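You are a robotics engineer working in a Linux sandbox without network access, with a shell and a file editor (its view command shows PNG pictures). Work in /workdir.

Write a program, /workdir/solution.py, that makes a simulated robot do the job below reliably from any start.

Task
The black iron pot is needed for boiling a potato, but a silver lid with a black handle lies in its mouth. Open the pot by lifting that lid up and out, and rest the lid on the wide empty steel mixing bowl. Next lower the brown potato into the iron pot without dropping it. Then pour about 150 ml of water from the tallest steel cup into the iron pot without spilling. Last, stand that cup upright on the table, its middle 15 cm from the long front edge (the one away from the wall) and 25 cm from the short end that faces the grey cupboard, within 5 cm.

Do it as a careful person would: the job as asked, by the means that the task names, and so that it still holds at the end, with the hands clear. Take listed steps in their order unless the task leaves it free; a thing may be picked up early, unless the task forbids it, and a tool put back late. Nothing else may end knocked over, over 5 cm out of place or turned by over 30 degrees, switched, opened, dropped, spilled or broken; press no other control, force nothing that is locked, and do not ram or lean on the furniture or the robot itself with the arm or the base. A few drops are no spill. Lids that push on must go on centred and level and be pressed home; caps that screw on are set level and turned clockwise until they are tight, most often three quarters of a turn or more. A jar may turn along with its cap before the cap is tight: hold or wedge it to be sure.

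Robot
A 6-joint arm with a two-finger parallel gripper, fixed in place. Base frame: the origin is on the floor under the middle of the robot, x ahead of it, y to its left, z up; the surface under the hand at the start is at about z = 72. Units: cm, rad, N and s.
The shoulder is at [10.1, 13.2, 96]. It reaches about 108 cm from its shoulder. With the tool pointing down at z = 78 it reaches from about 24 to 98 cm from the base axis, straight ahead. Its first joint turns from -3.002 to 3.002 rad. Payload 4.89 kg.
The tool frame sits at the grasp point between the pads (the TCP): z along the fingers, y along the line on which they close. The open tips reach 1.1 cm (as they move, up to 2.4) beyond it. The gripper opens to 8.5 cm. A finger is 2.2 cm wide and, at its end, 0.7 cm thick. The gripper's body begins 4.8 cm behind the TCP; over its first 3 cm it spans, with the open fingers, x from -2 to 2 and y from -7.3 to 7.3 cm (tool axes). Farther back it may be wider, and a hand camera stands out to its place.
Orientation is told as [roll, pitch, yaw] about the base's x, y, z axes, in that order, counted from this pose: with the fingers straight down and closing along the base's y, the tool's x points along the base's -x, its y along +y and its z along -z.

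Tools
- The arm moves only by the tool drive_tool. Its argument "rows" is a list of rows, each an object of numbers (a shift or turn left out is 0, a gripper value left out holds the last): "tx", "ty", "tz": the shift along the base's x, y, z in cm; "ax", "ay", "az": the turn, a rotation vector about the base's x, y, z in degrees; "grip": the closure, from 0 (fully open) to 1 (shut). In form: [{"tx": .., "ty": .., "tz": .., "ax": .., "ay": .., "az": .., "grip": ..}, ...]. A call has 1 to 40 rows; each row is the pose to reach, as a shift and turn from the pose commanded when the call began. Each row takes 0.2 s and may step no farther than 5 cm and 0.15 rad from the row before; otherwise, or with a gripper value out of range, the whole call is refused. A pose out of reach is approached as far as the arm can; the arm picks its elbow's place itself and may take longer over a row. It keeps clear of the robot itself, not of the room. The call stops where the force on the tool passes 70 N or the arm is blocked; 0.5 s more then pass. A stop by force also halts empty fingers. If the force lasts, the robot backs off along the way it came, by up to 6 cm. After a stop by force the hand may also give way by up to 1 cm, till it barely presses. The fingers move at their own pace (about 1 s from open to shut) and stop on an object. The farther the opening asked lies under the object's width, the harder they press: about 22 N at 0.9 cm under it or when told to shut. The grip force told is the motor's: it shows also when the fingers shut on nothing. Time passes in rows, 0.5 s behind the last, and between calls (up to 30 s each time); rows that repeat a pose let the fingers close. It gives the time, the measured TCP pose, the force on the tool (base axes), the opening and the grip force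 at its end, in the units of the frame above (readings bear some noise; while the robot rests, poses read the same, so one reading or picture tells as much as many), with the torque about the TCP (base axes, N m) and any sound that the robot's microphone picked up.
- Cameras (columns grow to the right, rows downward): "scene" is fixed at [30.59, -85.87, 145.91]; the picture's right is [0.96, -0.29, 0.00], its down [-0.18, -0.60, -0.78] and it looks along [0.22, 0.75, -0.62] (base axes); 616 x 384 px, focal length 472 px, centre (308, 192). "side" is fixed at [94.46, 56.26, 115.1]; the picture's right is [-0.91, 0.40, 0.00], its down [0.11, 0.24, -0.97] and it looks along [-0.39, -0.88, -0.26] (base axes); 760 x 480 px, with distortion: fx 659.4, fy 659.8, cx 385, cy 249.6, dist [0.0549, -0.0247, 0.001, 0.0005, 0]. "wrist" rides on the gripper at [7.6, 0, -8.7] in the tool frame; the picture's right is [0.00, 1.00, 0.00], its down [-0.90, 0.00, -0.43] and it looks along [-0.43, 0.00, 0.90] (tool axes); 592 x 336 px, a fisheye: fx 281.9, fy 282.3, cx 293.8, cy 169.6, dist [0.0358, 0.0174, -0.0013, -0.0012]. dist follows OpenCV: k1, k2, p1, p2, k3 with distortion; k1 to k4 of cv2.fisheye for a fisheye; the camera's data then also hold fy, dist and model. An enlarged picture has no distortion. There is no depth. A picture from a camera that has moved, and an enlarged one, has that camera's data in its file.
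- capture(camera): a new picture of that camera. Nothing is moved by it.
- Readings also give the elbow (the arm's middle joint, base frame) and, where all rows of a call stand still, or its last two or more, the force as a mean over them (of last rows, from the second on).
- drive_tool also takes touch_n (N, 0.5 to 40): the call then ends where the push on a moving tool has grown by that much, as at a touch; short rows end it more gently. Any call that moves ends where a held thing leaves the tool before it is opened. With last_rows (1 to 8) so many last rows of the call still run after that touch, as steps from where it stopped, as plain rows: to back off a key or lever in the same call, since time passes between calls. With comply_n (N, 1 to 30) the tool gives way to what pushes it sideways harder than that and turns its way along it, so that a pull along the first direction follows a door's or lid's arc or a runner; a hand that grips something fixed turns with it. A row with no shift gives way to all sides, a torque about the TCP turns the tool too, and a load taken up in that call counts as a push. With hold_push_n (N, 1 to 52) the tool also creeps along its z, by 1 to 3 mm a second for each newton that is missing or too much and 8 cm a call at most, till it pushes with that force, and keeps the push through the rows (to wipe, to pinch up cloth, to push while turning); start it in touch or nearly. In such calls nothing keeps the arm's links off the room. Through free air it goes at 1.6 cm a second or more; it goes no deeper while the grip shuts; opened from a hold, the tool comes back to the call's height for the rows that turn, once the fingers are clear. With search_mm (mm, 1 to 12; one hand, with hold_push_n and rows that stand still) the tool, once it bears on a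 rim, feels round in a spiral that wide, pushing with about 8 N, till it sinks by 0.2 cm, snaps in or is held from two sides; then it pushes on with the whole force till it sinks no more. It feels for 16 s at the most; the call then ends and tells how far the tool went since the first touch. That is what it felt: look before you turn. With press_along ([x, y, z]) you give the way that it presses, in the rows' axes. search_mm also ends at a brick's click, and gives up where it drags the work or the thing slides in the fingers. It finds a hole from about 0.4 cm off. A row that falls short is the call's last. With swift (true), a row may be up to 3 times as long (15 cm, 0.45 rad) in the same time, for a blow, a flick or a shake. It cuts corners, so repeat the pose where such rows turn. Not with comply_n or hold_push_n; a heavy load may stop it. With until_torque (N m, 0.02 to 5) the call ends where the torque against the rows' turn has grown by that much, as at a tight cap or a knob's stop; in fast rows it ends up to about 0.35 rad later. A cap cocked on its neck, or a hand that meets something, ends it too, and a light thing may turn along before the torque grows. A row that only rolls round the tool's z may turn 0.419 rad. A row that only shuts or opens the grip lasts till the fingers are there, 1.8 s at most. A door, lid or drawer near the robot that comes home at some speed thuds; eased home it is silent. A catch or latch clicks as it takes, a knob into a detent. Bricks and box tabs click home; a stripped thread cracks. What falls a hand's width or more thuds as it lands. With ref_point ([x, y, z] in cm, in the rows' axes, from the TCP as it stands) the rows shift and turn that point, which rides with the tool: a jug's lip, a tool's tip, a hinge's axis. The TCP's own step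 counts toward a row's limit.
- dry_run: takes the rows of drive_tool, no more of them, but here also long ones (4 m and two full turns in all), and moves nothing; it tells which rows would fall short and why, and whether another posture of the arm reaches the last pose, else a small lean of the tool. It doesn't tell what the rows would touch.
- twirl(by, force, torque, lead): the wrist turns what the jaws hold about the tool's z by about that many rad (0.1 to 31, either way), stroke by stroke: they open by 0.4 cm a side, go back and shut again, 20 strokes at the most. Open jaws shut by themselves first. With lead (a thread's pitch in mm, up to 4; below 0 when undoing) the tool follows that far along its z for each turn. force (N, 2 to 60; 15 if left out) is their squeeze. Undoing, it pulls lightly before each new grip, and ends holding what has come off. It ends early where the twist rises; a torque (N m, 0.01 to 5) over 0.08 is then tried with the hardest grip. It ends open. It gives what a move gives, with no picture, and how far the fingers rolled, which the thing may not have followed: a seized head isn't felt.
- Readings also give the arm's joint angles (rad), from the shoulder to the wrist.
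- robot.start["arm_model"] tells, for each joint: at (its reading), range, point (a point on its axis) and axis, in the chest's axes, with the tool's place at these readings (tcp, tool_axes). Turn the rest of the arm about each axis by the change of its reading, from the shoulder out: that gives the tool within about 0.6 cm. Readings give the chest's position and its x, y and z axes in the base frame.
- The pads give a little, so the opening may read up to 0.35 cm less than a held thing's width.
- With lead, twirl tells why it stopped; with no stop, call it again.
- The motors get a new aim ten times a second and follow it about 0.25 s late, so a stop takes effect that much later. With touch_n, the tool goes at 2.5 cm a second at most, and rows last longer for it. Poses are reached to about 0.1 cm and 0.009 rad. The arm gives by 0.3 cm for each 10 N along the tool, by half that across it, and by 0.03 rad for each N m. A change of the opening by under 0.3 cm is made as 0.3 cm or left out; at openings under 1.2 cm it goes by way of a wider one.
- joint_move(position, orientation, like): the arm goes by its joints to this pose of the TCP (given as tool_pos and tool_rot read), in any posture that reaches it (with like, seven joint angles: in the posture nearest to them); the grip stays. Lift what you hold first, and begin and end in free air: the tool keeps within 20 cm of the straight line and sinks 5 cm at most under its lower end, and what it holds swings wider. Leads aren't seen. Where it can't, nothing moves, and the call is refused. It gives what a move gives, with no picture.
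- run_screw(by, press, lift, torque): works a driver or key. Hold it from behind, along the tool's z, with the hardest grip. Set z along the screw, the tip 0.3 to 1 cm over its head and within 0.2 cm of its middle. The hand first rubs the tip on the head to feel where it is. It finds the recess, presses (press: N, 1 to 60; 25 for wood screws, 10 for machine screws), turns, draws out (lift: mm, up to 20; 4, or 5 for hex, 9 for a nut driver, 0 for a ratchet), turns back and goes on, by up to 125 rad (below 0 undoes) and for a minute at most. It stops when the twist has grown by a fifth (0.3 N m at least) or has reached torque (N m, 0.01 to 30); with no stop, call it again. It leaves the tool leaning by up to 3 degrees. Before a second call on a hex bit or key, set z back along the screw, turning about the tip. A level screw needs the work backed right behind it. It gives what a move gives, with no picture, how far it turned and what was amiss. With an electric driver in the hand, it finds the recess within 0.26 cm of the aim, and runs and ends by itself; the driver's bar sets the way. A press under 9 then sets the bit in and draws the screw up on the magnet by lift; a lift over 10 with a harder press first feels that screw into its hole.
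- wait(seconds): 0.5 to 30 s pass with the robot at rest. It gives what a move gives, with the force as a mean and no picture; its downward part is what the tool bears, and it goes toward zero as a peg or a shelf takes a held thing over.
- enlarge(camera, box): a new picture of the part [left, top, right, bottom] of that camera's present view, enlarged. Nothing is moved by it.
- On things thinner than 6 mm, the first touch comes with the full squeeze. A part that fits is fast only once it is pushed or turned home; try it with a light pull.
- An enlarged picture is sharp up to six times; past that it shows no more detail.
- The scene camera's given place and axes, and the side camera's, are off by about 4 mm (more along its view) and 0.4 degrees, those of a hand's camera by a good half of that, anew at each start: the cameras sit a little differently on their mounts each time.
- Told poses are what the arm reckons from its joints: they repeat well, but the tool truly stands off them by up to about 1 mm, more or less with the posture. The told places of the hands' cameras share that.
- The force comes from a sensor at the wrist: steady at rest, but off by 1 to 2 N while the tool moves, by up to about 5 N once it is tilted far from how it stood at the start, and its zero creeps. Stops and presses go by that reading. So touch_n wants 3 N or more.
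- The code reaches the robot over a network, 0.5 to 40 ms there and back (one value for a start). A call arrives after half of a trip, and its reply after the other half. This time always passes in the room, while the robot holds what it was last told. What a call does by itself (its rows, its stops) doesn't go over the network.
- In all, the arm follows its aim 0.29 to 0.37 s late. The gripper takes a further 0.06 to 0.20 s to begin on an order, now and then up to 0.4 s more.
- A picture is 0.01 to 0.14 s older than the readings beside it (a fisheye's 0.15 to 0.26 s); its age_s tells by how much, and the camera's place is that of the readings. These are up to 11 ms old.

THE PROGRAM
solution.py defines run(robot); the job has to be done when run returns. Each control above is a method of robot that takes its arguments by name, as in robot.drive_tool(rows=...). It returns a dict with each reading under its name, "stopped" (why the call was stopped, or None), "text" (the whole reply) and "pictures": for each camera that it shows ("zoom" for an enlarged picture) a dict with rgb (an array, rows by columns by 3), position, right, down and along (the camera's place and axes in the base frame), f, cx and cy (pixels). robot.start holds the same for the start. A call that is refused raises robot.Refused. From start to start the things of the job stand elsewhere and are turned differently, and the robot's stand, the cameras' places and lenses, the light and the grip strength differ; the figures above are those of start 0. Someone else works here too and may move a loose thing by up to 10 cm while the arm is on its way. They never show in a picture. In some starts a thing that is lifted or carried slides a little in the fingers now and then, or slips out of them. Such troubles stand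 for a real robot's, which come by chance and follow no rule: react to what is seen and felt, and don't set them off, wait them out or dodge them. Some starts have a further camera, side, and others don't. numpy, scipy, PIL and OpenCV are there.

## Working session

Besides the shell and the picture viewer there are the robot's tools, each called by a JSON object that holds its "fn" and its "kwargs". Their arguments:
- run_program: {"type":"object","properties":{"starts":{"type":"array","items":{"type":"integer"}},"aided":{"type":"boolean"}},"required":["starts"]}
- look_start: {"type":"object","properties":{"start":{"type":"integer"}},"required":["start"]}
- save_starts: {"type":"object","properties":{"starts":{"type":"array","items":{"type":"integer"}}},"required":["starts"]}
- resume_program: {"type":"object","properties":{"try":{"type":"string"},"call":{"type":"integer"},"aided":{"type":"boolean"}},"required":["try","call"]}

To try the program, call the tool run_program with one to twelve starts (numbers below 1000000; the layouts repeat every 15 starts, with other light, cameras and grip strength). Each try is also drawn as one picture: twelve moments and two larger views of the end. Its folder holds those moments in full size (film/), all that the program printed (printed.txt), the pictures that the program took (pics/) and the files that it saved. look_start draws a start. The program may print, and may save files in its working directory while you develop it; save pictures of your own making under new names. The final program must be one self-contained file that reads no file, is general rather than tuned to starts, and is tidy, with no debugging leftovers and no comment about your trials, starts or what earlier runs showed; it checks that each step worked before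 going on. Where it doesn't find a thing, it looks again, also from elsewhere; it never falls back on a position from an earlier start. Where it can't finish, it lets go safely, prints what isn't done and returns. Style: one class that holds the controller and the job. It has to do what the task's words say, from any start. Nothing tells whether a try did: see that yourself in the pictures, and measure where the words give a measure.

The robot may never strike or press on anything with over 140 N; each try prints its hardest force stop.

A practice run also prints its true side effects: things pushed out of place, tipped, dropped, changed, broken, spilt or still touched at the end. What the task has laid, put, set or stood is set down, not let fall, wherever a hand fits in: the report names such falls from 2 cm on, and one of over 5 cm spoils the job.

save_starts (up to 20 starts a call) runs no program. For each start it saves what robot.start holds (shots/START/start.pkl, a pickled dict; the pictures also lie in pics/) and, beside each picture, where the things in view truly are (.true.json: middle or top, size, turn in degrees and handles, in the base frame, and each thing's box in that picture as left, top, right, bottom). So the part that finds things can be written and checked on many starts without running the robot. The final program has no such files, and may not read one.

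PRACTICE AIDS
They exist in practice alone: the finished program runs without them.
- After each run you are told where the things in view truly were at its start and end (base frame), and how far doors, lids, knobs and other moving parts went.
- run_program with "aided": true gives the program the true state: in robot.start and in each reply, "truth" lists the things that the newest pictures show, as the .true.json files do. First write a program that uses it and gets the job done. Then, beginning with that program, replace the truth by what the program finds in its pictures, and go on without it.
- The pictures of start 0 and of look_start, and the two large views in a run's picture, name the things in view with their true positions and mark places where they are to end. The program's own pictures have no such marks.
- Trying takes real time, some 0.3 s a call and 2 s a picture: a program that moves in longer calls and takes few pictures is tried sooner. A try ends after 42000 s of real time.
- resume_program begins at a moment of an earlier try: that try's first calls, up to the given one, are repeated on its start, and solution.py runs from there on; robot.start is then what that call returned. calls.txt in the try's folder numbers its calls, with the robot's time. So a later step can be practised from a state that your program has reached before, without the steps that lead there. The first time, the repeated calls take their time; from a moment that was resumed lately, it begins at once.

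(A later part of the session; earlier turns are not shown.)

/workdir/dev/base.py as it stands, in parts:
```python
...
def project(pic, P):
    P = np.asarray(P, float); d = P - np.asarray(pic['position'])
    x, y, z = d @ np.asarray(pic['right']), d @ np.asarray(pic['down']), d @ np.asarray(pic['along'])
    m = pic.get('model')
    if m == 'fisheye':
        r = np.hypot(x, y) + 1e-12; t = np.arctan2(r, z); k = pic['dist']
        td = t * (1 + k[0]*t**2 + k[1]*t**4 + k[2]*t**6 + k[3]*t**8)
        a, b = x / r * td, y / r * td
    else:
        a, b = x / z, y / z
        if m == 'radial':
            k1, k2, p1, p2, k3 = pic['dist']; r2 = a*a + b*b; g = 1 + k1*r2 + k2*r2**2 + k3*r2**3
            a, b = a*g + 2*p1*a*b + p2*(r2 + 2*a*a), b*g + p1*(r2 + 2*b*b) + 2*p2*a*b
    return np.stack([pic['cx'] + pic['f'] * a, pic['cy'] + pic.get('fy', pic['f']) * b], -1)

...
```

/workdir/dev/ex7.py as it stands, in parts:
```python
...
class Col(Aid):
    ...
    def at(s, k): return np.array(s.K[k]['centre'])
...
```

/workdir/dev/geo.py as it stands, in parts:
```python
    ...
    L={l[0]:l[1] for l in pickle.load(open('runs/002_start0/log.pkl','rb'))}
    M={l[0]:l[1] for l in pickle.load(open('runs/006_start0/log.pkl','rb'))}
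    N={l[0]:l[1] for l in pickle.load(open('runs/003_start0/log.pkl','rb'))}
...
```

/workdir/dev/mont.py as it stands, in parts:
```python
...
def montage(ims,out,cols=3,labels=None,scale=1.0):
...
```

View /workdir/pics/m.png

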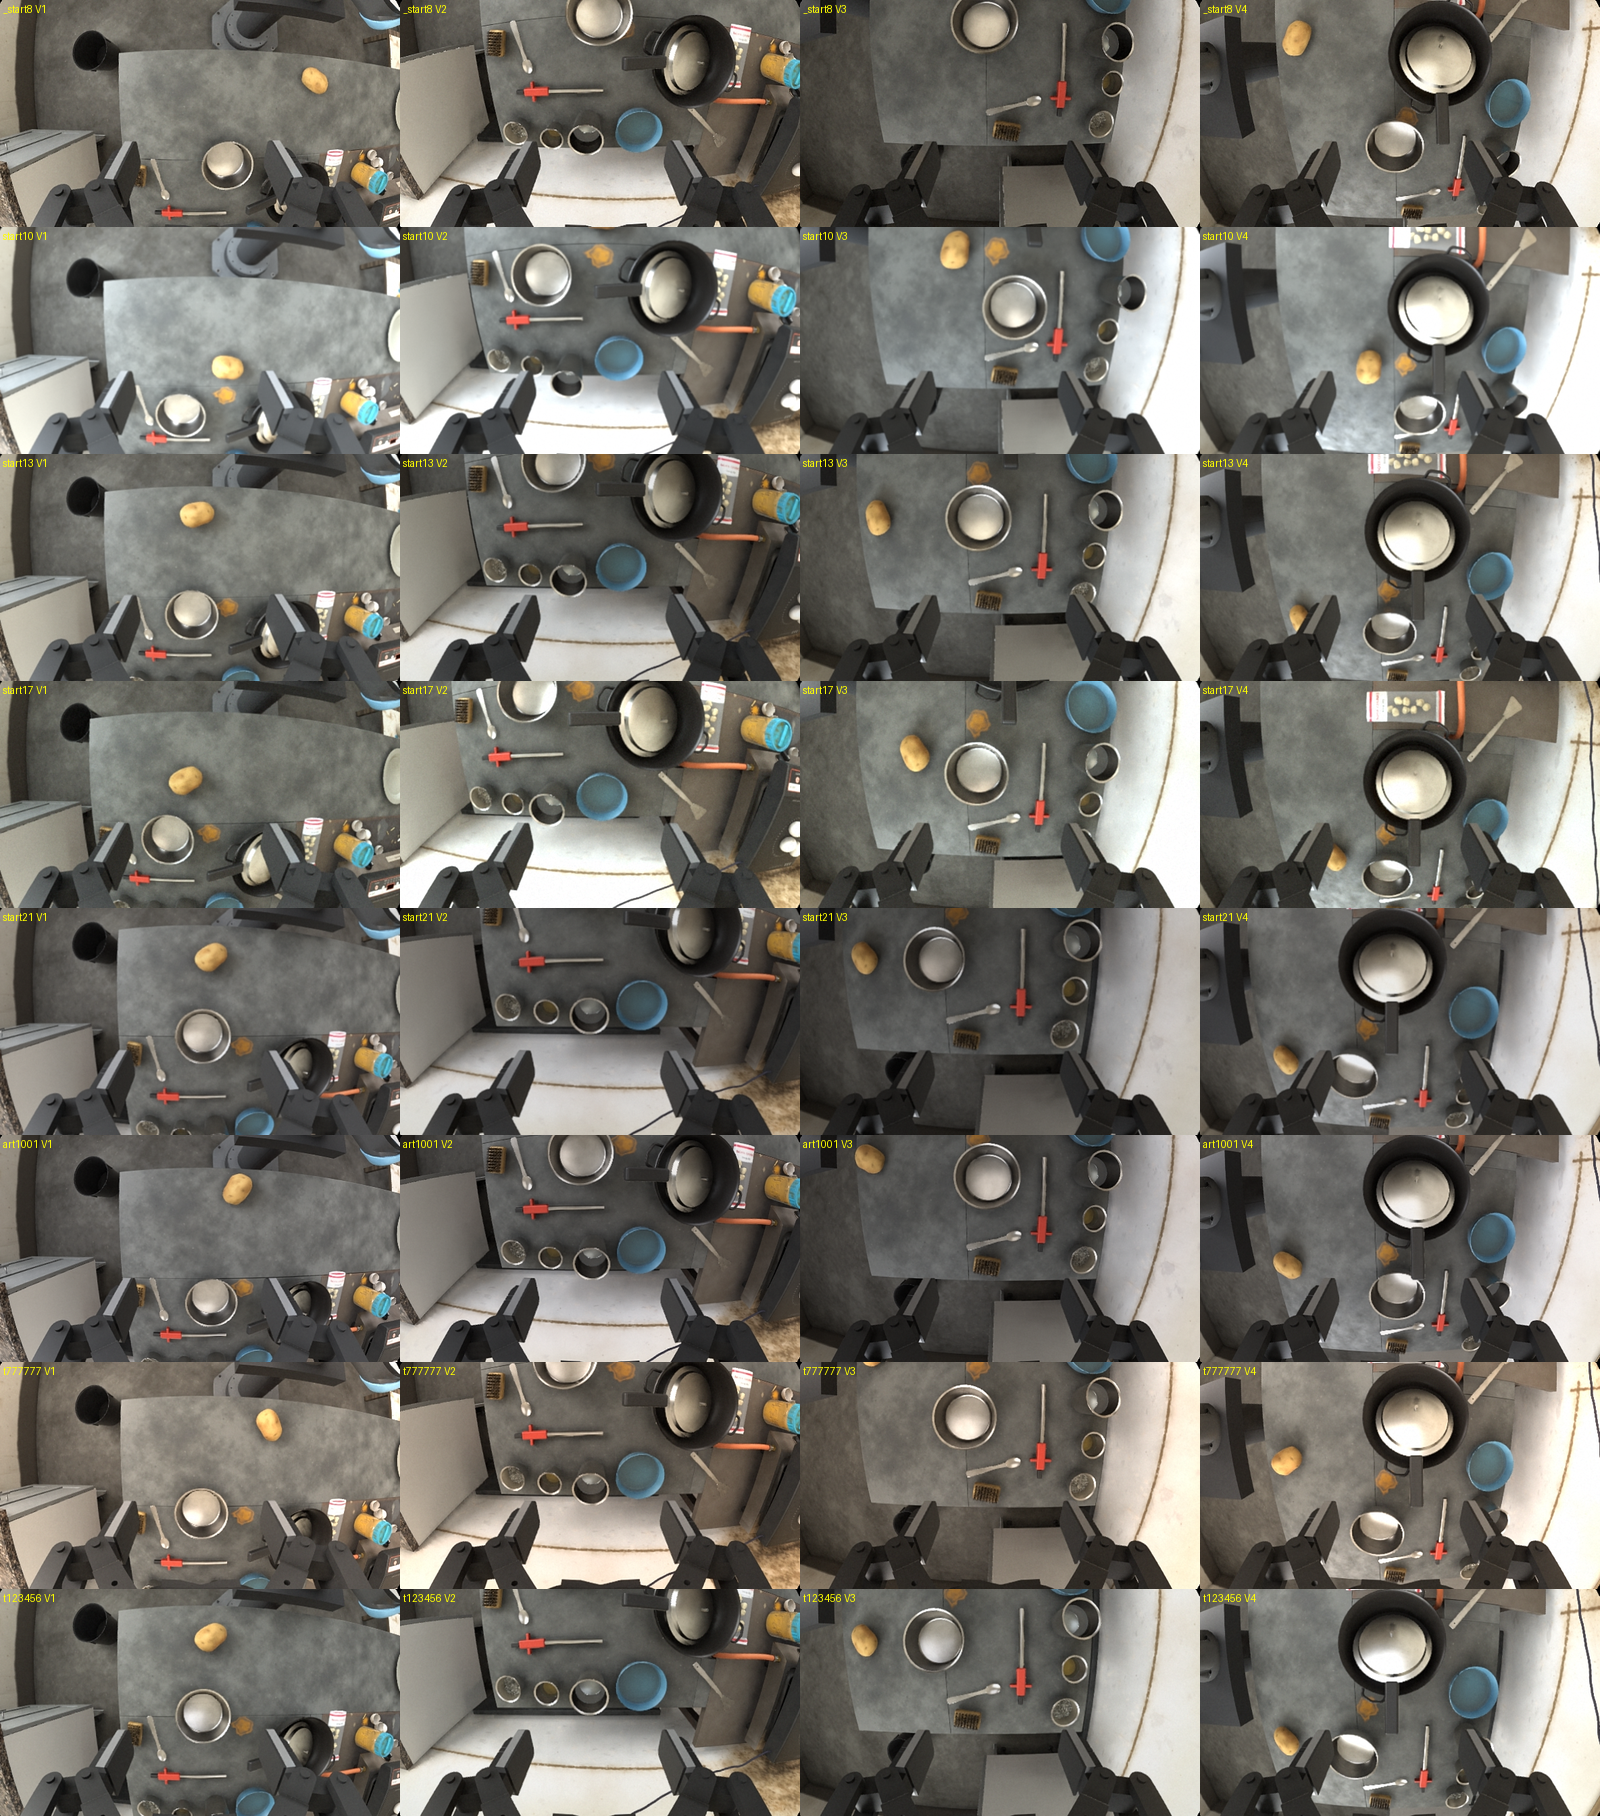

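```bash
mkdir -p /workdir/dev && cd /workdir && cat > dev/ds.py <<'EOF'
import pickle,glob,numpy as np
np.set_printoptions(precision=2,suppress=True,linewidth=170)
RUNS=[f[:-8] for f in sorted(glob.glob('/workdir/runs/00[789]_*/log.pkl')) if not f.endswith(('007_start2/log.pkl','007_start6/log.pkl'))]
def load(run): return {l[0]:l for l in pickle.load(open(run+'/log.pkl','rb'))}
EOF
cat > dev/p1.py <<'EOF'
import cv2, numpy as np
from scipy.optimize import least_squares
from scipy.spatial.transform import Rotation
class Eye:
    def __init__(self): self.mount=np.zeros(6)
    def make(self,pic):
        v=dict(pic); v['axes']=np.c_[pic['right'],pic['down'],pic['along']]; v['position']=np.array(pic['position'],float)
        v['fy']=pic.get('fy',pic['f'])
        v['grey']=cv2.GaussianBlur(pic['rgb'].astype(np.float32).mean(2),(0,0),0.7)
        return v
    def camera(self,v,mount=None):
        m=self.mount if mount is None else mount
        return v['position']+v['axes']@m[:3], v['axes']@Rotation.from_rotvec(m[3:]).as_matrix()
    def project(self,v,P,mount=None):
        o,A=self.camera(v,mount); d=(np.asarray(P,float)-o)@A
        r=np.hypot(d[...,0],d[...,1])+1e-9
        if v.get('model')=='fisheye':
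            t=np.arctan2(r,d[...,2]); s=t*np.polyval([*v['dist'][::-1],1],np.minimum(t,1.5)**2)/r
        else: s=1/np.maximum(d[...,2],1e-3)
        return d[...,:2]*s[...,None]*[v['f'],v['fy']]+[v['cx'],v['cy']]
    def sample(self,img,uv):
        return cv2.remap(img,uv.astype(np.float32),None,cv2.INTER_LINEAR,borderMode=cv2.BORDER_REPLICATE)
    def inside(self,v,uv):
        h,w=v['grey'].shape
        return (uv[...,0]>2)&(uv[...,0]<w-3)&(uv[...,1]>2)&(uv[...,1]<h-3)
    def edges(self,v,P,N,T,sign,reach,mount=None):
        uv=self.project(v,P,mount); t=self.project(v,P+.01*T,mount)-uv
        n=t[:,::-1]*[1,-1]; n/=np.linalg.norm(n,axis=1)[:,None]+1e-12
        s=((self.project(v,P+.01*N,mount)-uv)*n).sum(1)*100; n*=np.sign(s)[:,None]
        scale=np.linalg.norm(t,axis=1)*100
        w=np.maximum(reach*scale,1.5); k=np.linspace(-1,1,31)
        line=uv[:,None]+n[:,None]*(w[:,None]*k)[...,None]
        g=self.sample(v['grey'],line+n[:,None]*.7)-self.sample(v['grey'],line-n[:,None]*.7)
        g=np.where(sign[:,None]==0,abs(g),g*sign[:,None])
        j=(g*(1-.3*k**2)).argmax(1); i=np.arange(len(P))
        ok=(j>0)&(j<30)&(g[i,j]>4)&self.inside(v,uv)
        return line[i,j],n,scale,ok
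def circle(c,r,n=90):
    a=np.linspace(0,2*np.pi,n,endpoint=False);N=np.c_[np.cos(a),np.sin(a),0*a]
    return np.asarray(c)+r*N,N,np.c_[-N[:,1],N[:,0],0*a]
EOF
cat > dev/t3.py <<'EOF'
# true calibration per run from true ring places; per-view residual shift
exec(open('dev/ds.py').read());exec(open('dev/p1.py').read())
RING={'cup':[(4.25,83.2,0),(3.8,82.9,1)],'bowl':[(7.22,78.2,-1),(6.78,77.9,1)]}
use=[('V1','bowl'),('V3','bowl'),('V4','bowl'),('L0','bowl'),('L1','bowl'),('V2','cup'),('V3','cup'),('C0','cup'),('C1','cup'),('C1z','cup'),('C2','cup'),('C3','cup')]
for run in RUNS[::3]:
    L=load(run);E=Eye();K=L['V4'][4];K.update({k:v for k,v in L['C1'][4].items() if k=='cup'})
    V={t:E.make(L[t][1]) for t,_ in use}
    for reach in (.6,.4,.25,.2):
        obs=[]
        for t,o in use:
            for r,z,sg in RING[o]:
                P,N,T=circle([*K[o]['centre'][:2],z],r);uv,n,s,ok=E.edges(V[t],P,N,T,np.full(len(P),sg),reach)
                obs.append((t,o,P[ok],uv[ok],n[ok],s[ok]))
        res=lambda x:np.concatenate([((E.project(V[t],P,x)-uv)*n).sum(1)/s for t,o,P,uv,n,s in obs])
        sol=least_squares(res,E.mount,loss='cauchy',f_scale=.05);E.mount=sol.x
    print(run[-12:],E.mount[:3],np.degrees(E.mount[3:]),'med',np.median(abs(sol.fun)).round(3),'age',L['V1'][1].get('age_s'))
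    out=[]
    for t0,o0 in use:
        ob=[x for x in obs if x[0]==t0 and x[1]==o0]
        if sum(len(x[2]) for x in ob)<30: continue
        f=lambda d:np.concatenate([((E.project(V[t],P+d)-uv)*n).sum(1)/s for t,o,P,uv,n,s in ob])
        out.append(f'{t0}{o0[0]} {least_squares(f,np.zeros(3),loss="cauchy",f_scale=.05).x}')
    print('   ',' '.join(out))
EOF
python3 dev/t3.py
```

```text
s/007_start0 [-0.07 -0.46 -0.94] [-0.51  0.78 -0.4 ] med 0.073 age 0.214
    V1b [-0.37  0.03  0.63] V3b [-0.03 -0.07  0.23] V4b [0.04 0.34 0.26] L0b [-0.04 -0.04 -0.  ] L1b [-0.06  0.08  0.23] V2c [ 0.64 -0.11 -1.03] V3c [-0.28 -0.07  0.46] C0c [-0.17  0.   -0.03] C1c [ 0.02 -0.04  0.23] C1zc [-0.01 -0.07  0.23] C2c [-0.15  0.1  -0.04] C3c [-0.08  0.15  0.11]
s/007_start4 [-0.04  0.2  -0.45] [-0.29  0.22  0.09] med 0.063 age 0.197
    V1b [-0.31 -0.17  0.13] V3b [ 0.05 -0.05  0.19] V4b [0.08 0.27 0.18] L0b [ 0.05 -0.04  0.04] L1b [0.05 0.06 0.15] V2c [-0.21 -0.01  0.33] V3c [-0.23 -0.06  0.45] C0c [-0.22  0.08  0.17] C1c [ 0.08 -0.01  0.29] C1zc [ 0.02 -0.03  0.26] C2c [-0.16  0.08  0.16] C3c [-0.03  0.05  0.12]
/008_start10 [ 0.03 -0.17 -0.38] [-0.2   0.25 -0.01] med 0.045 age 0.158
    V1b [-0.3   0.06  0.25] V3b [-0.07  0.    0.19] V4b [0.03 0.26 0.22] L0b [-0.02  0.06  0.02] L1b [0.01 0.11 0.13] V2c [ 0.07  0.   -0.02] V3c [ 0.07  0.   -0.08] C0c [ 0.26 -0.09 -0.4 ] C1c [-0.    0.02  0.2 ] C1zc [-0.07 -0.01  0.17] C2c [-0.1   0.03  0.06] C3c [-0.01  0.02  0.04]
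/008_start13 [-0.27  0.09 -0.04] [-0.33  0.06 -0.1 ] med 0.056 age 0.242
    V1b [-0.19 -0.04  0.33] V3b [0.02 0.02 0.19] V4b [0.07 0.17 0.17] L0b [0.15 0.03 0.15] L1b [-0.03  0.02  0.06] V2c [-0.17  0.1   0.34] V3c [-0.18 -0.07  0.27] C0c [ 0.22 -0.13 -0.64] C1c [0.05 0.02 0.26] C1zc [ 0.02 -0.01  0.28] C2c [ 0.   -0.02 -0.18] C3c [-0.15  0.    0.06]
s/008_start9 [ 0.01 -0.2  -0.12] [-0.23  0.22  0.25] med 0.059 age 0.18
    V1b [-0.18  0.13  0.38] V3b [-0.02  0.01  0.17] V4b [-0.01  0.27  0.16] L0b [-0.07  0.11  0.06] L1b [-0.02  0.09  0.17] V2c [-0.12  0.11  0.37] V3c [-0.2  -0.06  0.24] C0c [-0.21  0.11  0.16] C1c [0.03 0.01 0.2 ] C1zc [-0.04  0.01  0.19] C2c [-0.13  0.04  0.  ] C3c [-0.02  0.    0.11]
/009_start15 [-0.09 -0.17 -0.39] [-0.36  0.33 -0.11] med 0.055 age 0.181
    V1b [-0.19 -0.02  0.47] V3b [-0.    0.01  0.09] V4b [0.01 0.18 0.18] L0b [-0.05  0.09  0.07] L1b [0.06 0.15 0.15] V2c [ 0.65 -0.16 -1.06] V3c [-0.18 -0.07  0.14] C0c [ 0.02 -0.01 -0.31] C1c [0.01 0.03 0.28] C1zc [-0.05  0.02  0.22] C2c [-0.15  0.08  0.09] C3c [-0.02  0.02 -0.03]
/009_start21 [-0.03  0.02 -0.03] [-0.2   0.43 -0.24] med 0.062 age 0.226
    V1b [-0.05  0.01  0.26] V3b [-0.02  0.08  0.21] V4b [0.05 0.12 0.23] L0b [ 0.1  -0.16 -0.18] L1b [-0.11  0.11  0.03] V2c [-0.14  0.07  0.26] V3c [-0.2  -0.11  0.3 ] C0c [-0.13  0.02 -0.13] C1c [ 0.02 -0.    0.23] C1zc [-0.01 -0.03  0.22] C2c [-0.14  0.04 -0.09] C3c [-0.09  0.08  0.03]
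09_start2503 [ 0.07 -0.19 -0.4 ] [-0.23  0.3   0.19] med 0.078 age 0.233
    V1b [-0.32  0.12  0.42] V3b [-0.05 -0.02  0.27] V4b [0.07 0.34 0.3 ] L0b [-0.04  0.03  0.06] L1b [-0.04  0.16  0.22] V2c [-0.05  0.14  0.37] V3c [-0.14 -0.13  0.19] C0c [-0.13  0.   -0.05] C1c [ 0.1  -0.03  0.4 ] C1zc [-0.02 -0.02  0.43] C2c [-0.14  0.05  0.07] C3c [ 0.01 -0.    0.21]
_start777777 [-0.14  0.22 -0.66] [0.02 0.22 0.53] med 0.059 age 0.236
    V1b [-0.21  0.04  0.4 ] V3b [ 0.04 -0.02  0.16] V4b [-0.03  0.17  0.22] L0b [ 0.06 -0.08 -0.03] L1b [-0.01  0.08  0.11] V2c [-0.19  0.02  0.32] V3c [ 0.36 -0.03 -0.5 ] C0c [ 0.05 -0.06 -0.33] C1c [0.08 0.01 0.17] C1zc [ 0.04 -0.01  0.15] C2c [-0.21  0.06  0.03] C3c [-0.1   0.01  0.04]
```

```bash
cd /workdir && cat > dev/t4.py <<'EOF'
exec(open('dev/ds.py').read());exec(open('dev/p1.py').read())
import sys;sys.path.insert(0,'dev');from mont import montage
def cupshape(x):
    R=Rotation.from_rotvec([x[3],x[4],0]).as_matrix();out=[]
    for r,z,sg in [(4.25,0,0),(3.8,-.3,1)]:
        P,N,T=circle([0,0,z],r);out.append((P@R.T+x[:3],N@R.T,T@R.T,np.full(len(P),sg)))
    return [np.concatenate(a) for a in zip(*out)]
def fit(E,v,x,sig):
    x0=x.copy()
    for reach in (.8,.5,.3,.2,.15):
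        P,N,T,sg=cupshape(x);uv,n,s,ok=E.edges(v,P,N,T,sg,reach)
        f=lambda x:np.r_[(((E.project(v,cupshape(x)[0])-uv)*n).sum(1)/s)[ok],.05*(x-x0)/sig]
        sol=least_squares(f,x,loss='cauchy',f_scale=.05);x=sol.x
    return x,np.median(abs(sol.fun))
ims=[];lab=[]
items=[(r[-10:],load(r)['C6']) for r in RUNS]
M=[l for l in pickle.load(open('runs/006_start0/log.pkl','rb')) if l[0]=='cup_0']
items+=[('006',l) for l in M]
for name,l in items:
    E=Eye();v=E.make(l[1]);c=l[2]+.7*l[3][:,2]+[0,0,4.7]
    x,med=fit(E,v,np.r_[c,0,0],np.array([1,1,1,.02,.02]))
    R=Rotation.from_rotvec([x[3],x[4],0]).as_matrix()
    h=np.arctan2(l[3][1,2],l[3][0,2]);a=h+np.radians(np.linspace(-100,100,160));d=np.linspace(.3,11.5,225)
    r=3.8-.0476*(d-.3);P=np.stack([r[:,None]*np.cos(a),r[:,None]*np.sin(a),-d[:,None]+0*a],-1)@R.T+x[:3]
    im=E.sample(l[1]['rgb'],E.project(v,P));g=np.log(E.sample(v['grey'],E.project(v,P))+10)
    st=np.median((g[4:]-g[:-4])[:,30:130],axis=1);j=st.argmax()
    print(name,(x[:3]-c),np.degrees(x[3:]),med.round(3),'depth',d[j+2].round(2),st[j].round(2),'next',np.r_[st[:max(j-6,1)],st[j+6:]].max().round(2))
    ims.append((255*(im/255.)**.6).astype(np.uint8));lab.append(name)
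montage(ims,'pics/m.png',9,lab)
EOF
python3 dev/t4.py
```

```text
007_start0 [ 0.25  0.22 -0.79] [0.17 0.46] 0.032 depth 4.3 1.19 next 0.17
007_start1 [-0.08  0.04 -0.09] [ 0.77 -0.2 ] 0.037 depth 5.4 1.0 next 0.17
007_start3 [-0.15  0.14 -0.08] [ 0.46 -0.11] 0.038 depth 5.35 1.16 next 0.2
007_start4 [ 0.49 -0.06 -0.15] [ 0.5  -0.11] 0.039 depth 5.6 1.13 next 0.19
007_start5 [0.21 0.03 0.04] [0.1  0.12] 0.037 depth 4.65 1.16 next 0.23
007_start7 [-0.16  0.16 -0.34] [0.7 0.3] 0.034 depth 4.35 1.14 next 0.22
08_start10 [ 0.2  -0.01 -0.4 ] [ 0.52 -0.14] 0.03 depth 5.25 0.91 next 0.17
08_start11 [ 0.12  0.12 -0.17] [-0.35  0.05] 0.037 depth 4.55 1.04 next 0.17
08_start12 [-0.1   0.06 -0.25] [2.69 5.55] 0.031 depth 3.95 0.96 next 0.21
08_start13 [-0.06 -0.33  0.15] [ 0.49 -0.29] 0.038 depth 5.45 0.94 next 0.2
08_start14 [ 0.11  0.01 -0.08] [0.32 0.31] 0.04 depth 5.55 1.09 next 0.21
008_start8 [-0.01 -0.23  0.02] [-0.23  0.15] 0.04 depth 5.1 1.13 next 0.2
008_start9 [-0.07  0.11 -0.11] [ 0.28 -0.23] 0.04 depth 4.95 1.13 next 0.2
_start1001 [ 0.02 -0.08 -0.42] [-0.12 -0.25] 0.035 depth 5.4 1.11 next 0.21
tart123456 [ 0.07  0.15 -0.05] [ 0.43 -0.39] 0.039 depth 4.75 1.07 next 0.21
09_start15 [ 0.06 -0.1  -0.35] [ 0.29 -0.13] 0.04 depth 5.3 1.18 next 0.26
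09_start17 [-0.09  0.21  0.21] [0.05 0.2 ] 0.037 depth 4.25 1.16 next 0.2
09_start19 [ 0.21 -0.19 -0.23] [ 0.93 -0.12] 0.031 depth 4.6 0.97 next 0.17
09_start21 [-0.01  0.08  0.01] [0.13 0.15] 0.038 depth 4.25 1.08 next 0.16
09_start23 [-0.28 -0.05 -0.06] [ 0.21 -0.16] 0.031 depth 4.7 1.12 next 0.22
09_start25 [ 0.06  0.09 -0.11] [0.15 0.25] 0.039 depth 5.15 1.1 next 0.21
_start2503 [ 0.14  0.08 -0.17] [0.05 0.28] 0.032 depth 4.5 1.11 next 0.2
start40007 [ 0.38 -0.01 -0.12] [ 0.62 -0.06] 0.034 depth 5.2 1.02 next 0.16
start50012 [-0.28  0.08 -0.06] [0.05 0.29] 0.04 depth 5.1 1.16 next 0.27
tart777777 [ 0.37 -0.18 -0.3 ] [-0.1   0.35] 0.038 depth 4.2 1.06 next 0.25
006 [ 0.26  0.14 -0.8 ] [0.53 0.04] 0.03 depth 4.35 1.09 next 0.17
006 [ 0.19  0.15 -0.81] [ 0.19 -0.87] 0.032 depth 7.75 0.41 next 0.17
```

View /workdir/pics/m.png

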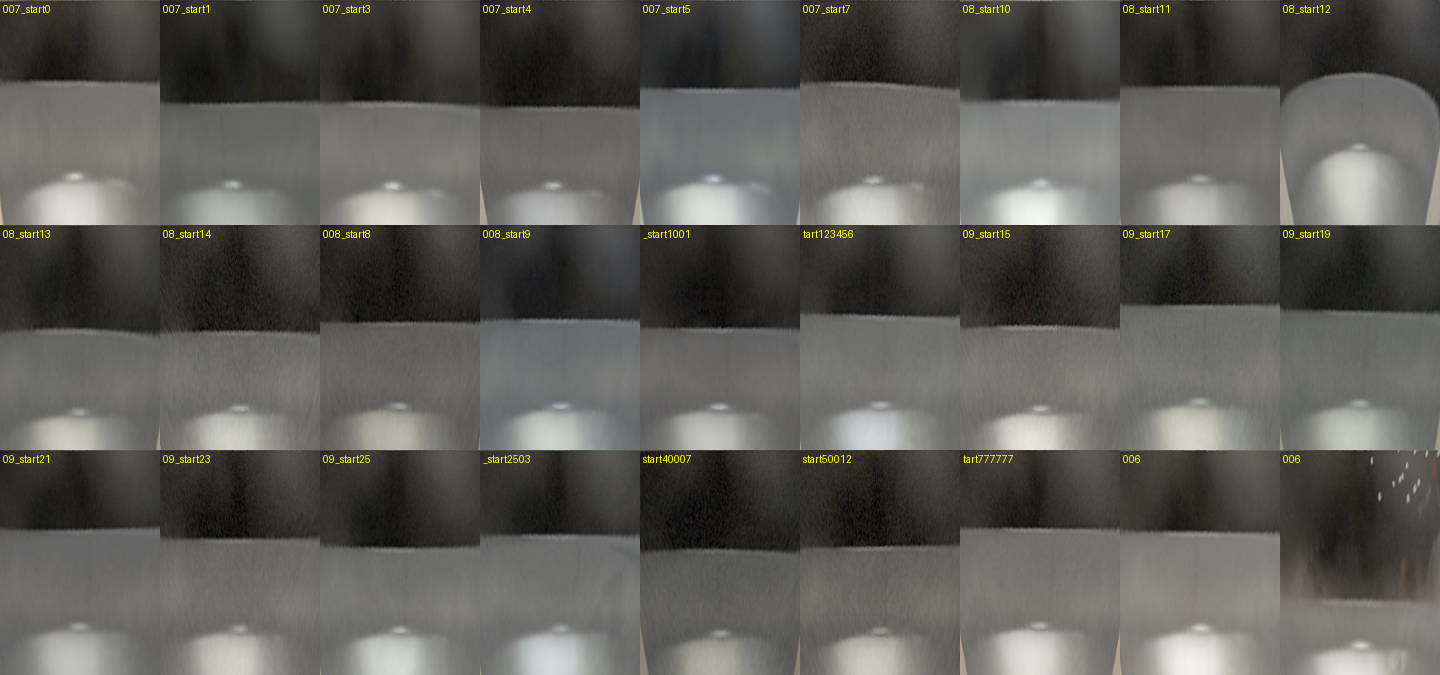

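```bash
cd /workdir && cat >> dev/p1.py <<'EOF'
DOWN=np.diag([-1.,1,-1])
class Eye(Eye):
    def make2(self,l):
        v=self.make(l[1]);p,R,op=l[2],l[3],(l[6] if len(l)>4 else 8.5)
        v['free']=np.full(v['grey'].shape,255,np.uint8)
        h=op/2;tip=2.5-1.3*(op/8.5)**2
        for s in (-1,1):
            for part in ([(h-.15,tip),(h+1.0,tip),(h-.15,tip-4.2),(h+1.6,tip-4.2)],
                         [(h-.15,tip-3.7),(h+2.9,tip-3.9),(h+3.4,-6.5),(.8,-6.5)]):
                P=np.array([[x,s*y,z] for y,z in part for x in (-1.4,1.9 if part[3][0]==.8 else 1.3)])
                cv2.fillConvexPoly(v['free'],cv2.convexHull(self.project(v,P@R.T+p).clip(-2000,2000).astype(np.int32)),0)
        v['free'][[0,1,2,-3,-2,-1]]=0;v['free'][:,[0,1,2,-3,-2,-1]]=0
        return v
    def seen(self,v,uv):
        return cv2.remap(v['free'],uv.astype(np.float32),None,cv2.INTER_NEAREST)>0
    def grid(self,centre,half,z,px):
        k=np.arange(-half,half+px/2,px);X,Y=np.meshgrid(centre[0]+k,centre[1]+k)
        return np.stack([X,Y,np.full_like(X,z)],-1)
    def rings(self,v,centre,half,z,radii,sign=0,px=.15):
        G=self.grid(centre,half+max(radii)+.5,z,px);uv=self.project(v,G)
        g=self.sample(v['grey'],uv);ok=self.seen(v,uv).astype(np.float32)
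        gx,gy=cv2.Sobel(g,-1,1,0)/8,cv2.Sobel(g,-1,0,1)/8;m=gx*gx+gy*gy+9
        field=((gx*gx-gy*gy)/m,2*gx*gy/m) if sign==0 else (sign*gx/np.sqrt(m),sign*gy/np.sqrt(m))
        n=int((max(radii)+.5)/px);k=np.arange(-n,n+1)*px;X,Y=np.meshgrid(k,k)
        w=sum(np.exp(-.5*((np.hypot(X,Y)-r)/.1)**2) for r in radii);w/=w.sum();a=np.arctan2(Y,X)*(1 if sign else 2)
        s=cv2.filter2D(field[0]*ok,-1,w*np.cos(a))+cv2.filter2D(field[1]*ok,-1,w*np.sin(a))
        vis=cv2.filter2D(ok,-1,w)
        return G[n:-n,n:-n],(s/np.maximum(vis,.6))[n:-n,n:-n]
EOF
cat > dev/t5.py <<'EOF'
exec(open('dev/ds.py').read());exec(open('dev/p1.py').read())
import collections
T={'bowl':(78.1,(7.2,6.8),0,['V1','V3','V4','L0','L1','L6','L7']),'cup':(83.1,(4.25,3.8),0,['V2','V3','C0','C1','C2','C8']),'pot':(80.8,(10.9,),1,['V2','V4','P0','P5','P6','L2'])}
st=collections.defaultdict(list)
for run in RUNS:
    L=load(run);E=Eye()
    for o,(z,radii,sg,tags) in T.items():
        for t in tags:
            v=E.make2(L[t]);c=np.array((L[t][4].get(o) or L['V4'][4][o])['centre'][:2])
            G,s=E.rings(v,c,28,z,radii,sg);d=np.linalg.norm(G[...,:2]-c,axis=-1)
            a=np.where(d<1.5,s,-1);b=np.where(d>1.5,s,-1)
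            st[o,t].append((a.max(),b.max(),a.max()-b.max(),d.flat[a.argmax()],*(G.reshape(-1,3)[b.argmax(),:2]-c)))
for k,a in st.items():
    a=np.array(a);print(k,'true min/med',a[:,0].min().round(2),np.median(a[:,0]).round(2),'false med/max',np.median(a[:,1]).round(2),a[:,1].max().round(2),'margin',a[:,2].min().round(2),'err max',a[:,3].max().round(2),'worst false at',a[a[:,1].argmax(),4:])
import sys;sys.path.insert(0,'dev');from mont import montage
ims=[]
for t in ('V3','L2','L6','P5'):
    v=E.make2(L[t]);im=(255*(v['rgb']/255.)**.6).astype(np.uint8);im[cv2.morphologyEx(v['free'],cv2.MORPH_GRADIENT,np.ones((2,2)))>0]=(255,0,0);ims.append(im)
montage(ims,'pics/m.png',2)
EOF
time python3 dev/t5.py
```

```text
('bowl', 'V1') true min/med 0.82 0.86 false med/max 0.5 0.75 margin 0.1 err max 1.21 worst false at [-1.5 -0.3]
('bowl', 'V3') true min/med 0.8 0.88 false med/max 0.45 0.67 margin 0.17 err max 0.64 worst false at [0.15 1.5 ]
('bowl', 'V4') true min/med 0.76 0.83 false med/max 0.63 0.78 margin 0.01 err max 1.38 worst false at [-0.3  1.5]
('bowl', 'L0') true min/med 0.73 0.88 false med/max 0.45 0.52 margin 0.25 err max 0.6 worst false at [-1.2  0.9]
('bowl', 'L1') true min/med 0.75 0.84 false med/max 0.48 0.57 margin 0.17 err max 0.87 worst false at [ 2.1  22.35]
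('bowl', 'L6') true min/med 0.79 0.85 false med/max 0.41 0.76 margin 0.03 err max 1.09 worst false at [-1.5 -0.6]
('bowl', 'L7') true min/med -0.01 0.05 false med/max 0.32 0.45 margin -0.39 err max 1.38 worst false at [-2.25 11.85]
('cup', 'V2') true min/med 0.73 0.79 false med/max 0.63 0.73 margin 0.06 err max 0.8 worst false at [-27.5    3.25]
('cup', 'V3') true min/med 0.71 0.8 false med/max 0.71 0.86 margin -0.05 err max 1.15 worst false at [-27.5    1.15]
('cup', 'C0') true min/med 0.66 0.72 false med/max 0.48 0.67 margin 0.04 err max 1.31 worst false at [-1.4   0.55]
('cup', 'C1') true min/med 0.81 0.92 false med/max 0.39 0.46 margin 0.4 err max 0.59 worst false at [ 1.45 -0.5 ]
('cup', 'C2') true min/med 0.47 0.67 false med/max 0.46 0.57 margin -0.02 err max 0.85 worst false at [-4.1   9.55]
('cup', 'C8') true min/med 0.73 0.86 false med/max 0.34 0.41 margin 0.39 err max 0.56 worst false at [18.55  1.45]
('pot', 'V2') true min/med 0.64 0.69 false med/max 0.51 0.67 margin 0.05 err max 1.31 worst false at [-1.   -1.15]
('pot', 'V4') true min/med 0.69 0.82 false med/max 0.46 0.56 margin 0.2 err max 0.78 worst false at [-1.6   0.05]
('pot', 'P0') true min/med 0.66 0.82 false med/max 0.54 0.65 margin 0.17 err max 0.89 worst false at [-1.45 -1.6 ]
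('pot', 'P5') true min/med 0.52 0.58 false med/max 0.33 0.43 margin 0.1 err max 1.01 worst false at [ 0.05 -1.6 ]
('pot', 'P6') true min/med 0.7 0.83 false med/max 0.46 0.49 margin 0.26 err max 0.7 worst false at [0.35 1.85]
('pot', 'L2') true min/med 0.54 0.74 false med/max 0.43 0.54 margin 0.06 err max 0.81 worst false at [-0.85 -1.3 ]
real	0m32.173s
user	0m31.394s
sys	0m0.976s
```

View /workdir/pics/m.png

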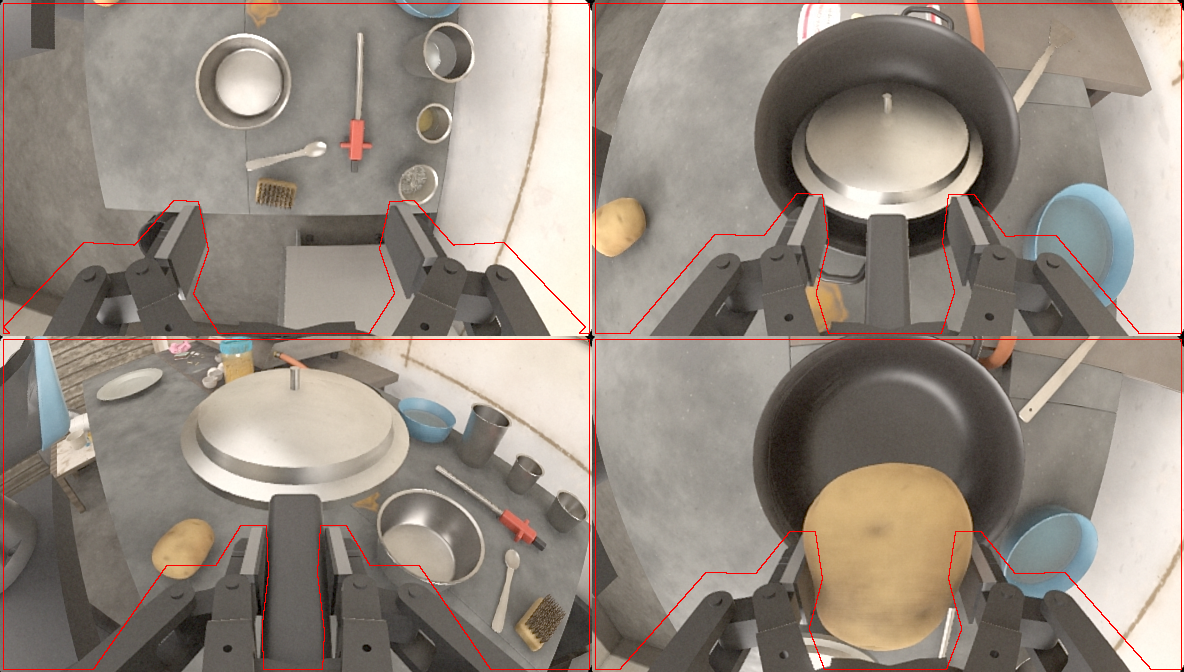

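```bash
cd /workdir && cat > dev/t6.py <<'EOF'
exec(open('dev/ds.py').read());exec(open('dev/p1.py').read())
import sys;sys.path.insert(0,'dev');from mont import montage
ims=[];lab=[]
for run in RUNS:
    L=load(run);E=Eye();v=E.make2(L['V1']);K=L['V4'][4]
    tab=[t for t in L['scene0'][5] if t['name']=='cooking table'][0]['top']
    c=np.array(K['potato']['centre']);rgb=cv2.GaussianBlur(v['rgb'].astype(np.float32),(0,0),1)
    def col(P,h): 
        return E.sample(rgb,E.project(v,E.grid(P,h,P[2],.3))).reshape(-1,3)
    t=np.median(col([tab[0]-20,tab[1]-45,72],12),0);w=t/t.mean()
    f=lambda a:(lambda b:np.c_[np.log(b[:,0]/b[:,2]),np.log(b[:,0]/b[:,1]),b.mean(1)/t.mean()])((a+3)/w)
    p=f(col(c+[0,0,1],2));s=f(col([tab[0]-2.5,tab[1]-35.4,72],1.2))
    print(run[-10:],t.round(),'potato',np.percentile(p,[3,50,97],axis=0).T.ravel(),'stain',np.median(s,0))
    if len(ims)<10 and (np.hypot(c[0]-tab[0]+2.5,c[1]-tab[1]+35.4)<12 or len(ims)<6):
        for tg in ('V1','P1'):
            v=E.make2(L[tg]);ims.append(E.sample(v['rgb'],E.project(v,E.grid(c,14,74.6,.1))));lab.append(run[-10:]+tg)
montage(ims,'pics/m.png',5,lab)
EOF
python3 dev/t6.py
```

```text
007_start0 [148. 140. 124.] potato [ 0.3   0.52  0.75 -0.04  0.1   0.27  1.22  1.45  1.62] stain [-0.02  0.    0.94]
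007_start1 [106. 108. 102.] potato [0.6  0.68 0.84 0.19 0.23 0.3  0.97 1.51 1.67] stain [0.21 0.1  0.86]
007_start3 [135. 135. 129.] potato [0.52 0.62 0.77 0.13 0.2  0.26 1.25 1.49 1.58] stain [0.08 0.03 0.81]
007_start4 [118. 116. 109.] potato [0.53 0.65 0.78 0.16 0.22 0.28 1.24 1.5  1.71] stain [0.36 0.16 0.75]
007_start5 [115. 122. 124.] potato [0.44 0.63 0.75 0.11 0.21 0.27 1.15 1.48 1.72] stain [0.2  0.1  0.86]
007_start7 [109. 107.  97.] potato [0.59 0.66 0.73 0.18 0.21 0.25 1.25 1.55 1.67] stain [0.13 0.07 1.03]
08_start10 [168. 174. 170.] potato [0.26 0.57 0.7  0.03 0.13 0.24 1.14 1.25 1.4 ] stain [0.09 0.05 0.94]
08_start11 [120. 119. 111.] potato [0.49 0.6  0.82 0.14 0.19 0.29 1.04 1.6  1.77] stain [0.01 0.01 0.99]
08_start12 [136. 138. 135.] potato [0.45 0.62 0.79 0.08 0.19 0.29 1.   1.48 1.62] stain [0.16 0.08 0.95]
08_start13 [128. 129. 121.] potato [0.43 0.66 0.83 0.1  0.22 0.29 1.08 1.45 1.73] stain [0.31 0.15 0.99]
08_start14 [120. 119. 110.] potato [0.53 0.65 0.71 0.16 0.22 0.25 1.04 1.49 1.69] stain [0.09 0.05 0.98]
008_start8 [127. 125. 117.] potato [0.54 0.65 0.76 0.15 0.21 0.27 1.29 1.53 1.65] stain [0.12 0.06 0.64]
008_start9 [112. 119. 122.] potato [0.55 0.71 0.79 0.17 0.25 0.28 1.11 1.34 1.63] stain [0.07 0.04 0.99]
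_start1001 [111. 111. 107.] potato [0.55 0.64 0.81 0.17 0.21 0.29 1.08 1.59 1.78] stain [0.26 0.12 1.02]
tart123456 [113. 114. 107.] potato [0.53 0.68 0.81 0.15 0.23 0.31 1.03 1.49 1.85] stain [0.27 0.14 0.9 ]
09_start15 [131. 123. 113.] potato [0.47 0.6  0.75 0.1  0.19 0.27 1.22 1.55 1.67] stain [0.02 0.02 0.99]
09_start17 [118. 121. 112.] potato [0.53 0.7  0.83 0.17 0.24 0.32 0.82 1.34 1.69] stain [0.32 0.16 0.98]
09_start19 [124. 130. 119.] potato [0.4  0.55 0.74 0.1  0.17 0.26 1.29 1.54 1.69] stain [0.36 0.18 0.77]
09_start21 [108. 108. 103.] potato [0.51 0.68 0.85 0.15 0.23 0.31 1.07 1.51 1.84] stain [0.08 0.04 0.88]
09_start23 [120. 117. 110.] potato [0.55 0.63 0.76 0.17 0.21 0.28 1.28 1.53 1.65] stain [0.1  0.06 0.65]
09_start25 [125. 126. 118.] potato [0.54 0.69 0.75 0.17 0.24 0.28 1.16 1.37 1.67] stain [0.09 0.05 0.92]
_start2503 [122. 124. 118.] potato [0.51 0.67 0.79 0.15 0.23 0.28 1.15 1.44 1.74] stain [0.12 0.06 0.97]
start40007 [90. 91. 84.] potato [0.5  0.7  0.86 0.15 0.24 0.31 0.93 1.41 1.74] stain [0.35 0.17 0.96]
start50012 [118. 114. 102.] potato [0.5  0.64 0.77 0.15 0.22 0.28 1.13 1.44 1.7 ] stain [0.02 0.02 0.98]
tart777777 [142. 135. 124.] potato [0.42 0.59 0.76 0.03 0.15 0.27 1.02 1.46 1.59] stain [0.2  0.1  0.95]
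```

View /workdir/pics/m.png

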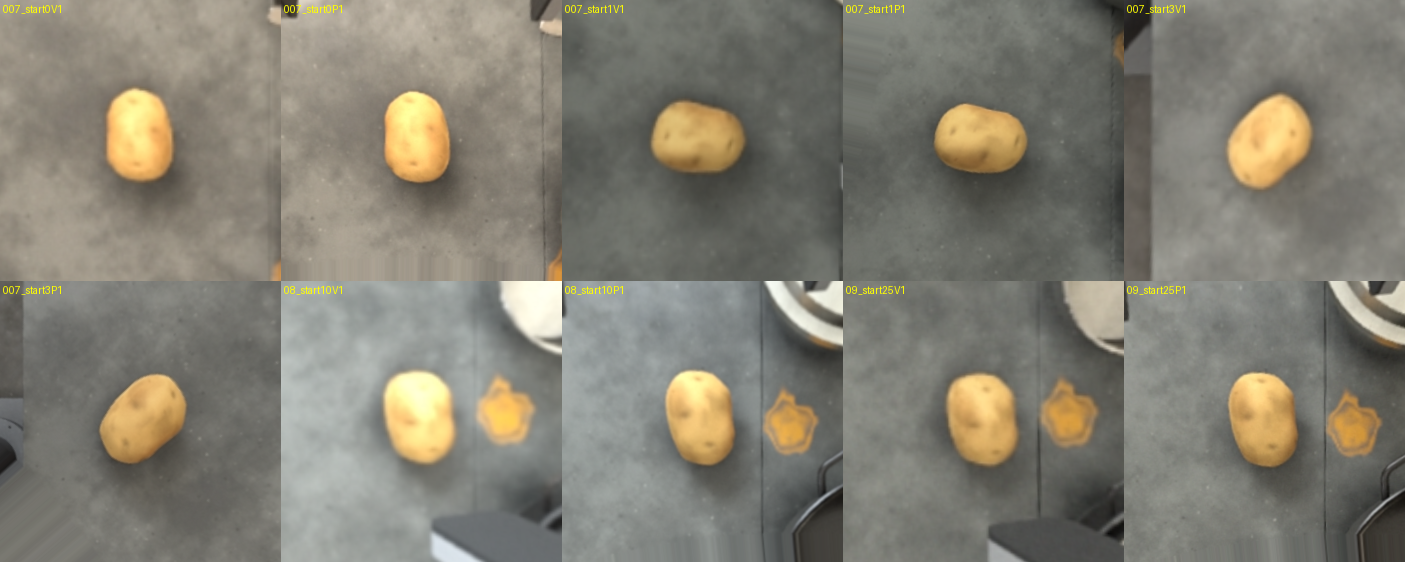

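```bash
cd /workdir && cat >> dev/p1.py <<'EOF'
def turn(axis,deg): return Rotation.from_euler(axis,deg,degrees=True).as_matrix()
class Eye(Eye):
    def field(self,v,G,channel,polar):
        uv=self.project(v,G);g=self.sample(v[channel],uv);ok=self.seen(v,uv).astype(np.float32)
        gx,gy=cv2.Sobel(g,-1,1,0)/8,cv2.Sobel(g,-1,0,1)/8;z=(gx+1j*gy)/np.sqrt(gx*gx+gy*gy+9)
        return (z if polar else z*z)*ok,ok
    def search(self,v,P,N,sign,centre,half,z,yaws=(0,),channel='grey',px=.15):
        n=int(np.linalg.norm(P[:,:2],axis=1).max()/px)+4
        G=self.grid(centre,half+n*px,z,px);F,ok=self.field(v,G,channel,sign!=0);out=[]
        for yaw in yaws:
            p=(P[:,0]+1j*P[:,1])*np.exp(1j*np.radians(yaw));d=(N[:,0]+1j*N[:,1])*np.exp(1j*np.radians(yaw))
            d=d*sign if sign else d*d
            K=np.zeros((2*n+1,2*n+1,3),np.float32)
            np.add.at(K,(np.rint(p.imag/px).astype(int)+n,np.rint(p.real/px).astype(int)+n),np.c_[d.real,d.imag,abs(d)]/len(p))
            K=cv2.GaussianBlur(K,(0,0),.7)
            s=[cv2.filter2D(np.float32(a),-1,K[...,i])[n:-n,n:-n] for i,a in enumerate((F.real,F.imag,ok))]
            out.append((s[0]+s[1])/np.maximum(s[2],.6))
        return G[n:-n,n:-n],np.array(out)
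def oval(a=4.55,b=3.3,e=2.4,n=120):
    t=np.linspace(0,2*np.pi,n,endpoint=False);r=(abs(np.cos(t)/a)**e+abs(np.sin(t)/b)**e)**(-1/e)
    P=np.c_[r*np.cos(t),r*np.sin(t),0*t];T=np.roll(P,-1,0)-np.roll(P,1,0);T/=np.linalg.norm(T,axis=1)[:,None]
    return P,np.c_[T[:,1],-T[:,0],0*t],T
EOF
cat > dev/t7.py <<'EOF'
exec(open('dev/ds.py').read());exec(open('dev/p1.py').read())
import collections
st=collections.defaultdict(list)
for run in RUNS:
    L=load(run);E=Eye();K=L['V4'][4]
    tab=[t for t in L['scene0'][5] if t['name']=='cooking table'][0]['top']
    for t in ('V1','P0','P1','P2','P6'):
        v=E.make2(L[t]);rgb=cv2.GaussianBlur(v['rgb'].astype(np.float32),(0,0),1.);v['yellow']=rgb[...,0]-rgb[...,2]
        k=L[t][4]['potato'];c=np.array(k['centre'][:2]);yaws=np.arange(0,180,12)
        P,N,T=oval()
        G,S=E.search(v,P,N,-1,c,30 if t in('V1','P0') else 14,74.7,yaws,'yellow',.25);s=S.max(0);d=np.linalg.norm(G[...,:2]-c,axis=-1)
        a=np.where(d<2.5,s,-1);b=np.where(d>2.5,s,-1);yw=yaws[S.reshape(len(S),-1)[:,a.argmax()].argmax()]
        st['potato',t].append((a.max(),b.max(),a.max()-b.max(),d.flat[a.argmax()],*(G.reshape(-1,3)[b.argmax(),:2]-tab[:2]),(yw-k['yaw']+90)%180-90))
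    c=np.array(tab[:2])-[35.2,73.9]
    P=np.r_[[[0,y,0] for y in np.arange(1,45,.3)],[[x,0,0] for x in np.arange(1,30,.2)]];N=np.where(P[:,:1]==0,[-1,0,0],[0,-1,0])
    for t in ('V1','P0','V3'):
      for sg in (0,-1):
        v=E.make2(L[t]);yaws=np.arange(-3,3.1,1)
        G,S=E.search(v,P,N,sg,[23,-60],20,72,yaws,px=.3);s=S.max(0);d=np.linalg.norm(G[...,:2]-c,axis=-1)
        a=np.where(d<3,s,-1);b=np.where(d>3,s,-1);yw=yaws[S.reshape(len(S),-1)[:,a.argmax()].argmax()]
        st['table',t,sg].append((a.max(),b.max(),a.max()-b.max(),d.flat[a.argmax()],*(G.reshape(-1,3)[b.argmax(),:2]-c),yw))
for k,a in st.items():
    a=np.array(a);print(k,'true min/med',a[:,0].min().round(2),np.median(a[:,0]).round(2),'false med/max',np.median(a[:,1]).round(2),a[:,1].max().round(2),'margin',a[:,2].min().round(2),'err max',a[:,3].max().round(2),'worst false at',a[a[:,1].argmax(),4:6],'yaw',abs(a[:,6]).max())
EOF
time python3 dev/t7.py
```

```text
('potato', 'V1') true min/med 0.96 0.98 false med/max 0.58 0.82 margin 0.15 err max 1.06 worst false at [ 5.25 10.6 ] yaw 11.0
('potato', 'P0') true min/med 0.97 0.98 false med/max 0.58 0.83 margin 0.15 err max 0.9 worst false at [ 6.15 11.6 ] yaw 13.0
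('potato', 'P1') true min/med 0.96 0.97 false med/max 0.41 0.57 margin 0.41 err max 0.56 worst false at [ -9.9 -39.1] yaw 11.0
('potato', 'P2') true min/med 0.91 0.93 false med/max 0.41 0.59 margin 0.34 err max 1.0 worst false at [ -9.65 -39.1 ] yaw 11.0
('potato', 'P6') true min/med 0.97 0.98 false med/max 0.52 0.57 margin 0.41 err max 0.56 worst false at [15.3 -6.5] yaw 7.0
('table', 'V1', 0) true min/med 0.8 0.84 false med/max 0.5 0.65 margin 0.14 err max 1.72 worst false at [-6.9 -0.5] yaw 0.0
('table', 'V1', -1) true min/med 0.83 0.87 false med/max 0.56 0.68 margin 0.16 err max 1.72 worst false at [-6.3 -1.1] yaw 0.0
('table', 'P0', 0) true min/med 0.76 0.88 false med/max 0.71 0.74 margin 0.01 err max 1.42 worst false at [ 3.  -1.1] yaw 1.0
('table', 'P0', -1) true min/med 0.81 0.94 false med/max 0.79 0.83 margin -0.0 err max 2.64 worst false at [-2.9 -0.9] yaw 1.0
('table', 'V3', 0) true min/med 0.64 0.74 false med/max 0.49 0.6 margin 0.13 err max 1.06 worst false at [-1.1 -6.7] yaw 1.0
('table', 'V3', -1) true min/med 0.69 0.85 false med/max 0.62 0.75 margin 0.12 err max 1.55 worst false at [-1.1 -6.7] yaw 2.0
real	1m1.192s
user	0m59.841s
sys	0m0.583s
```

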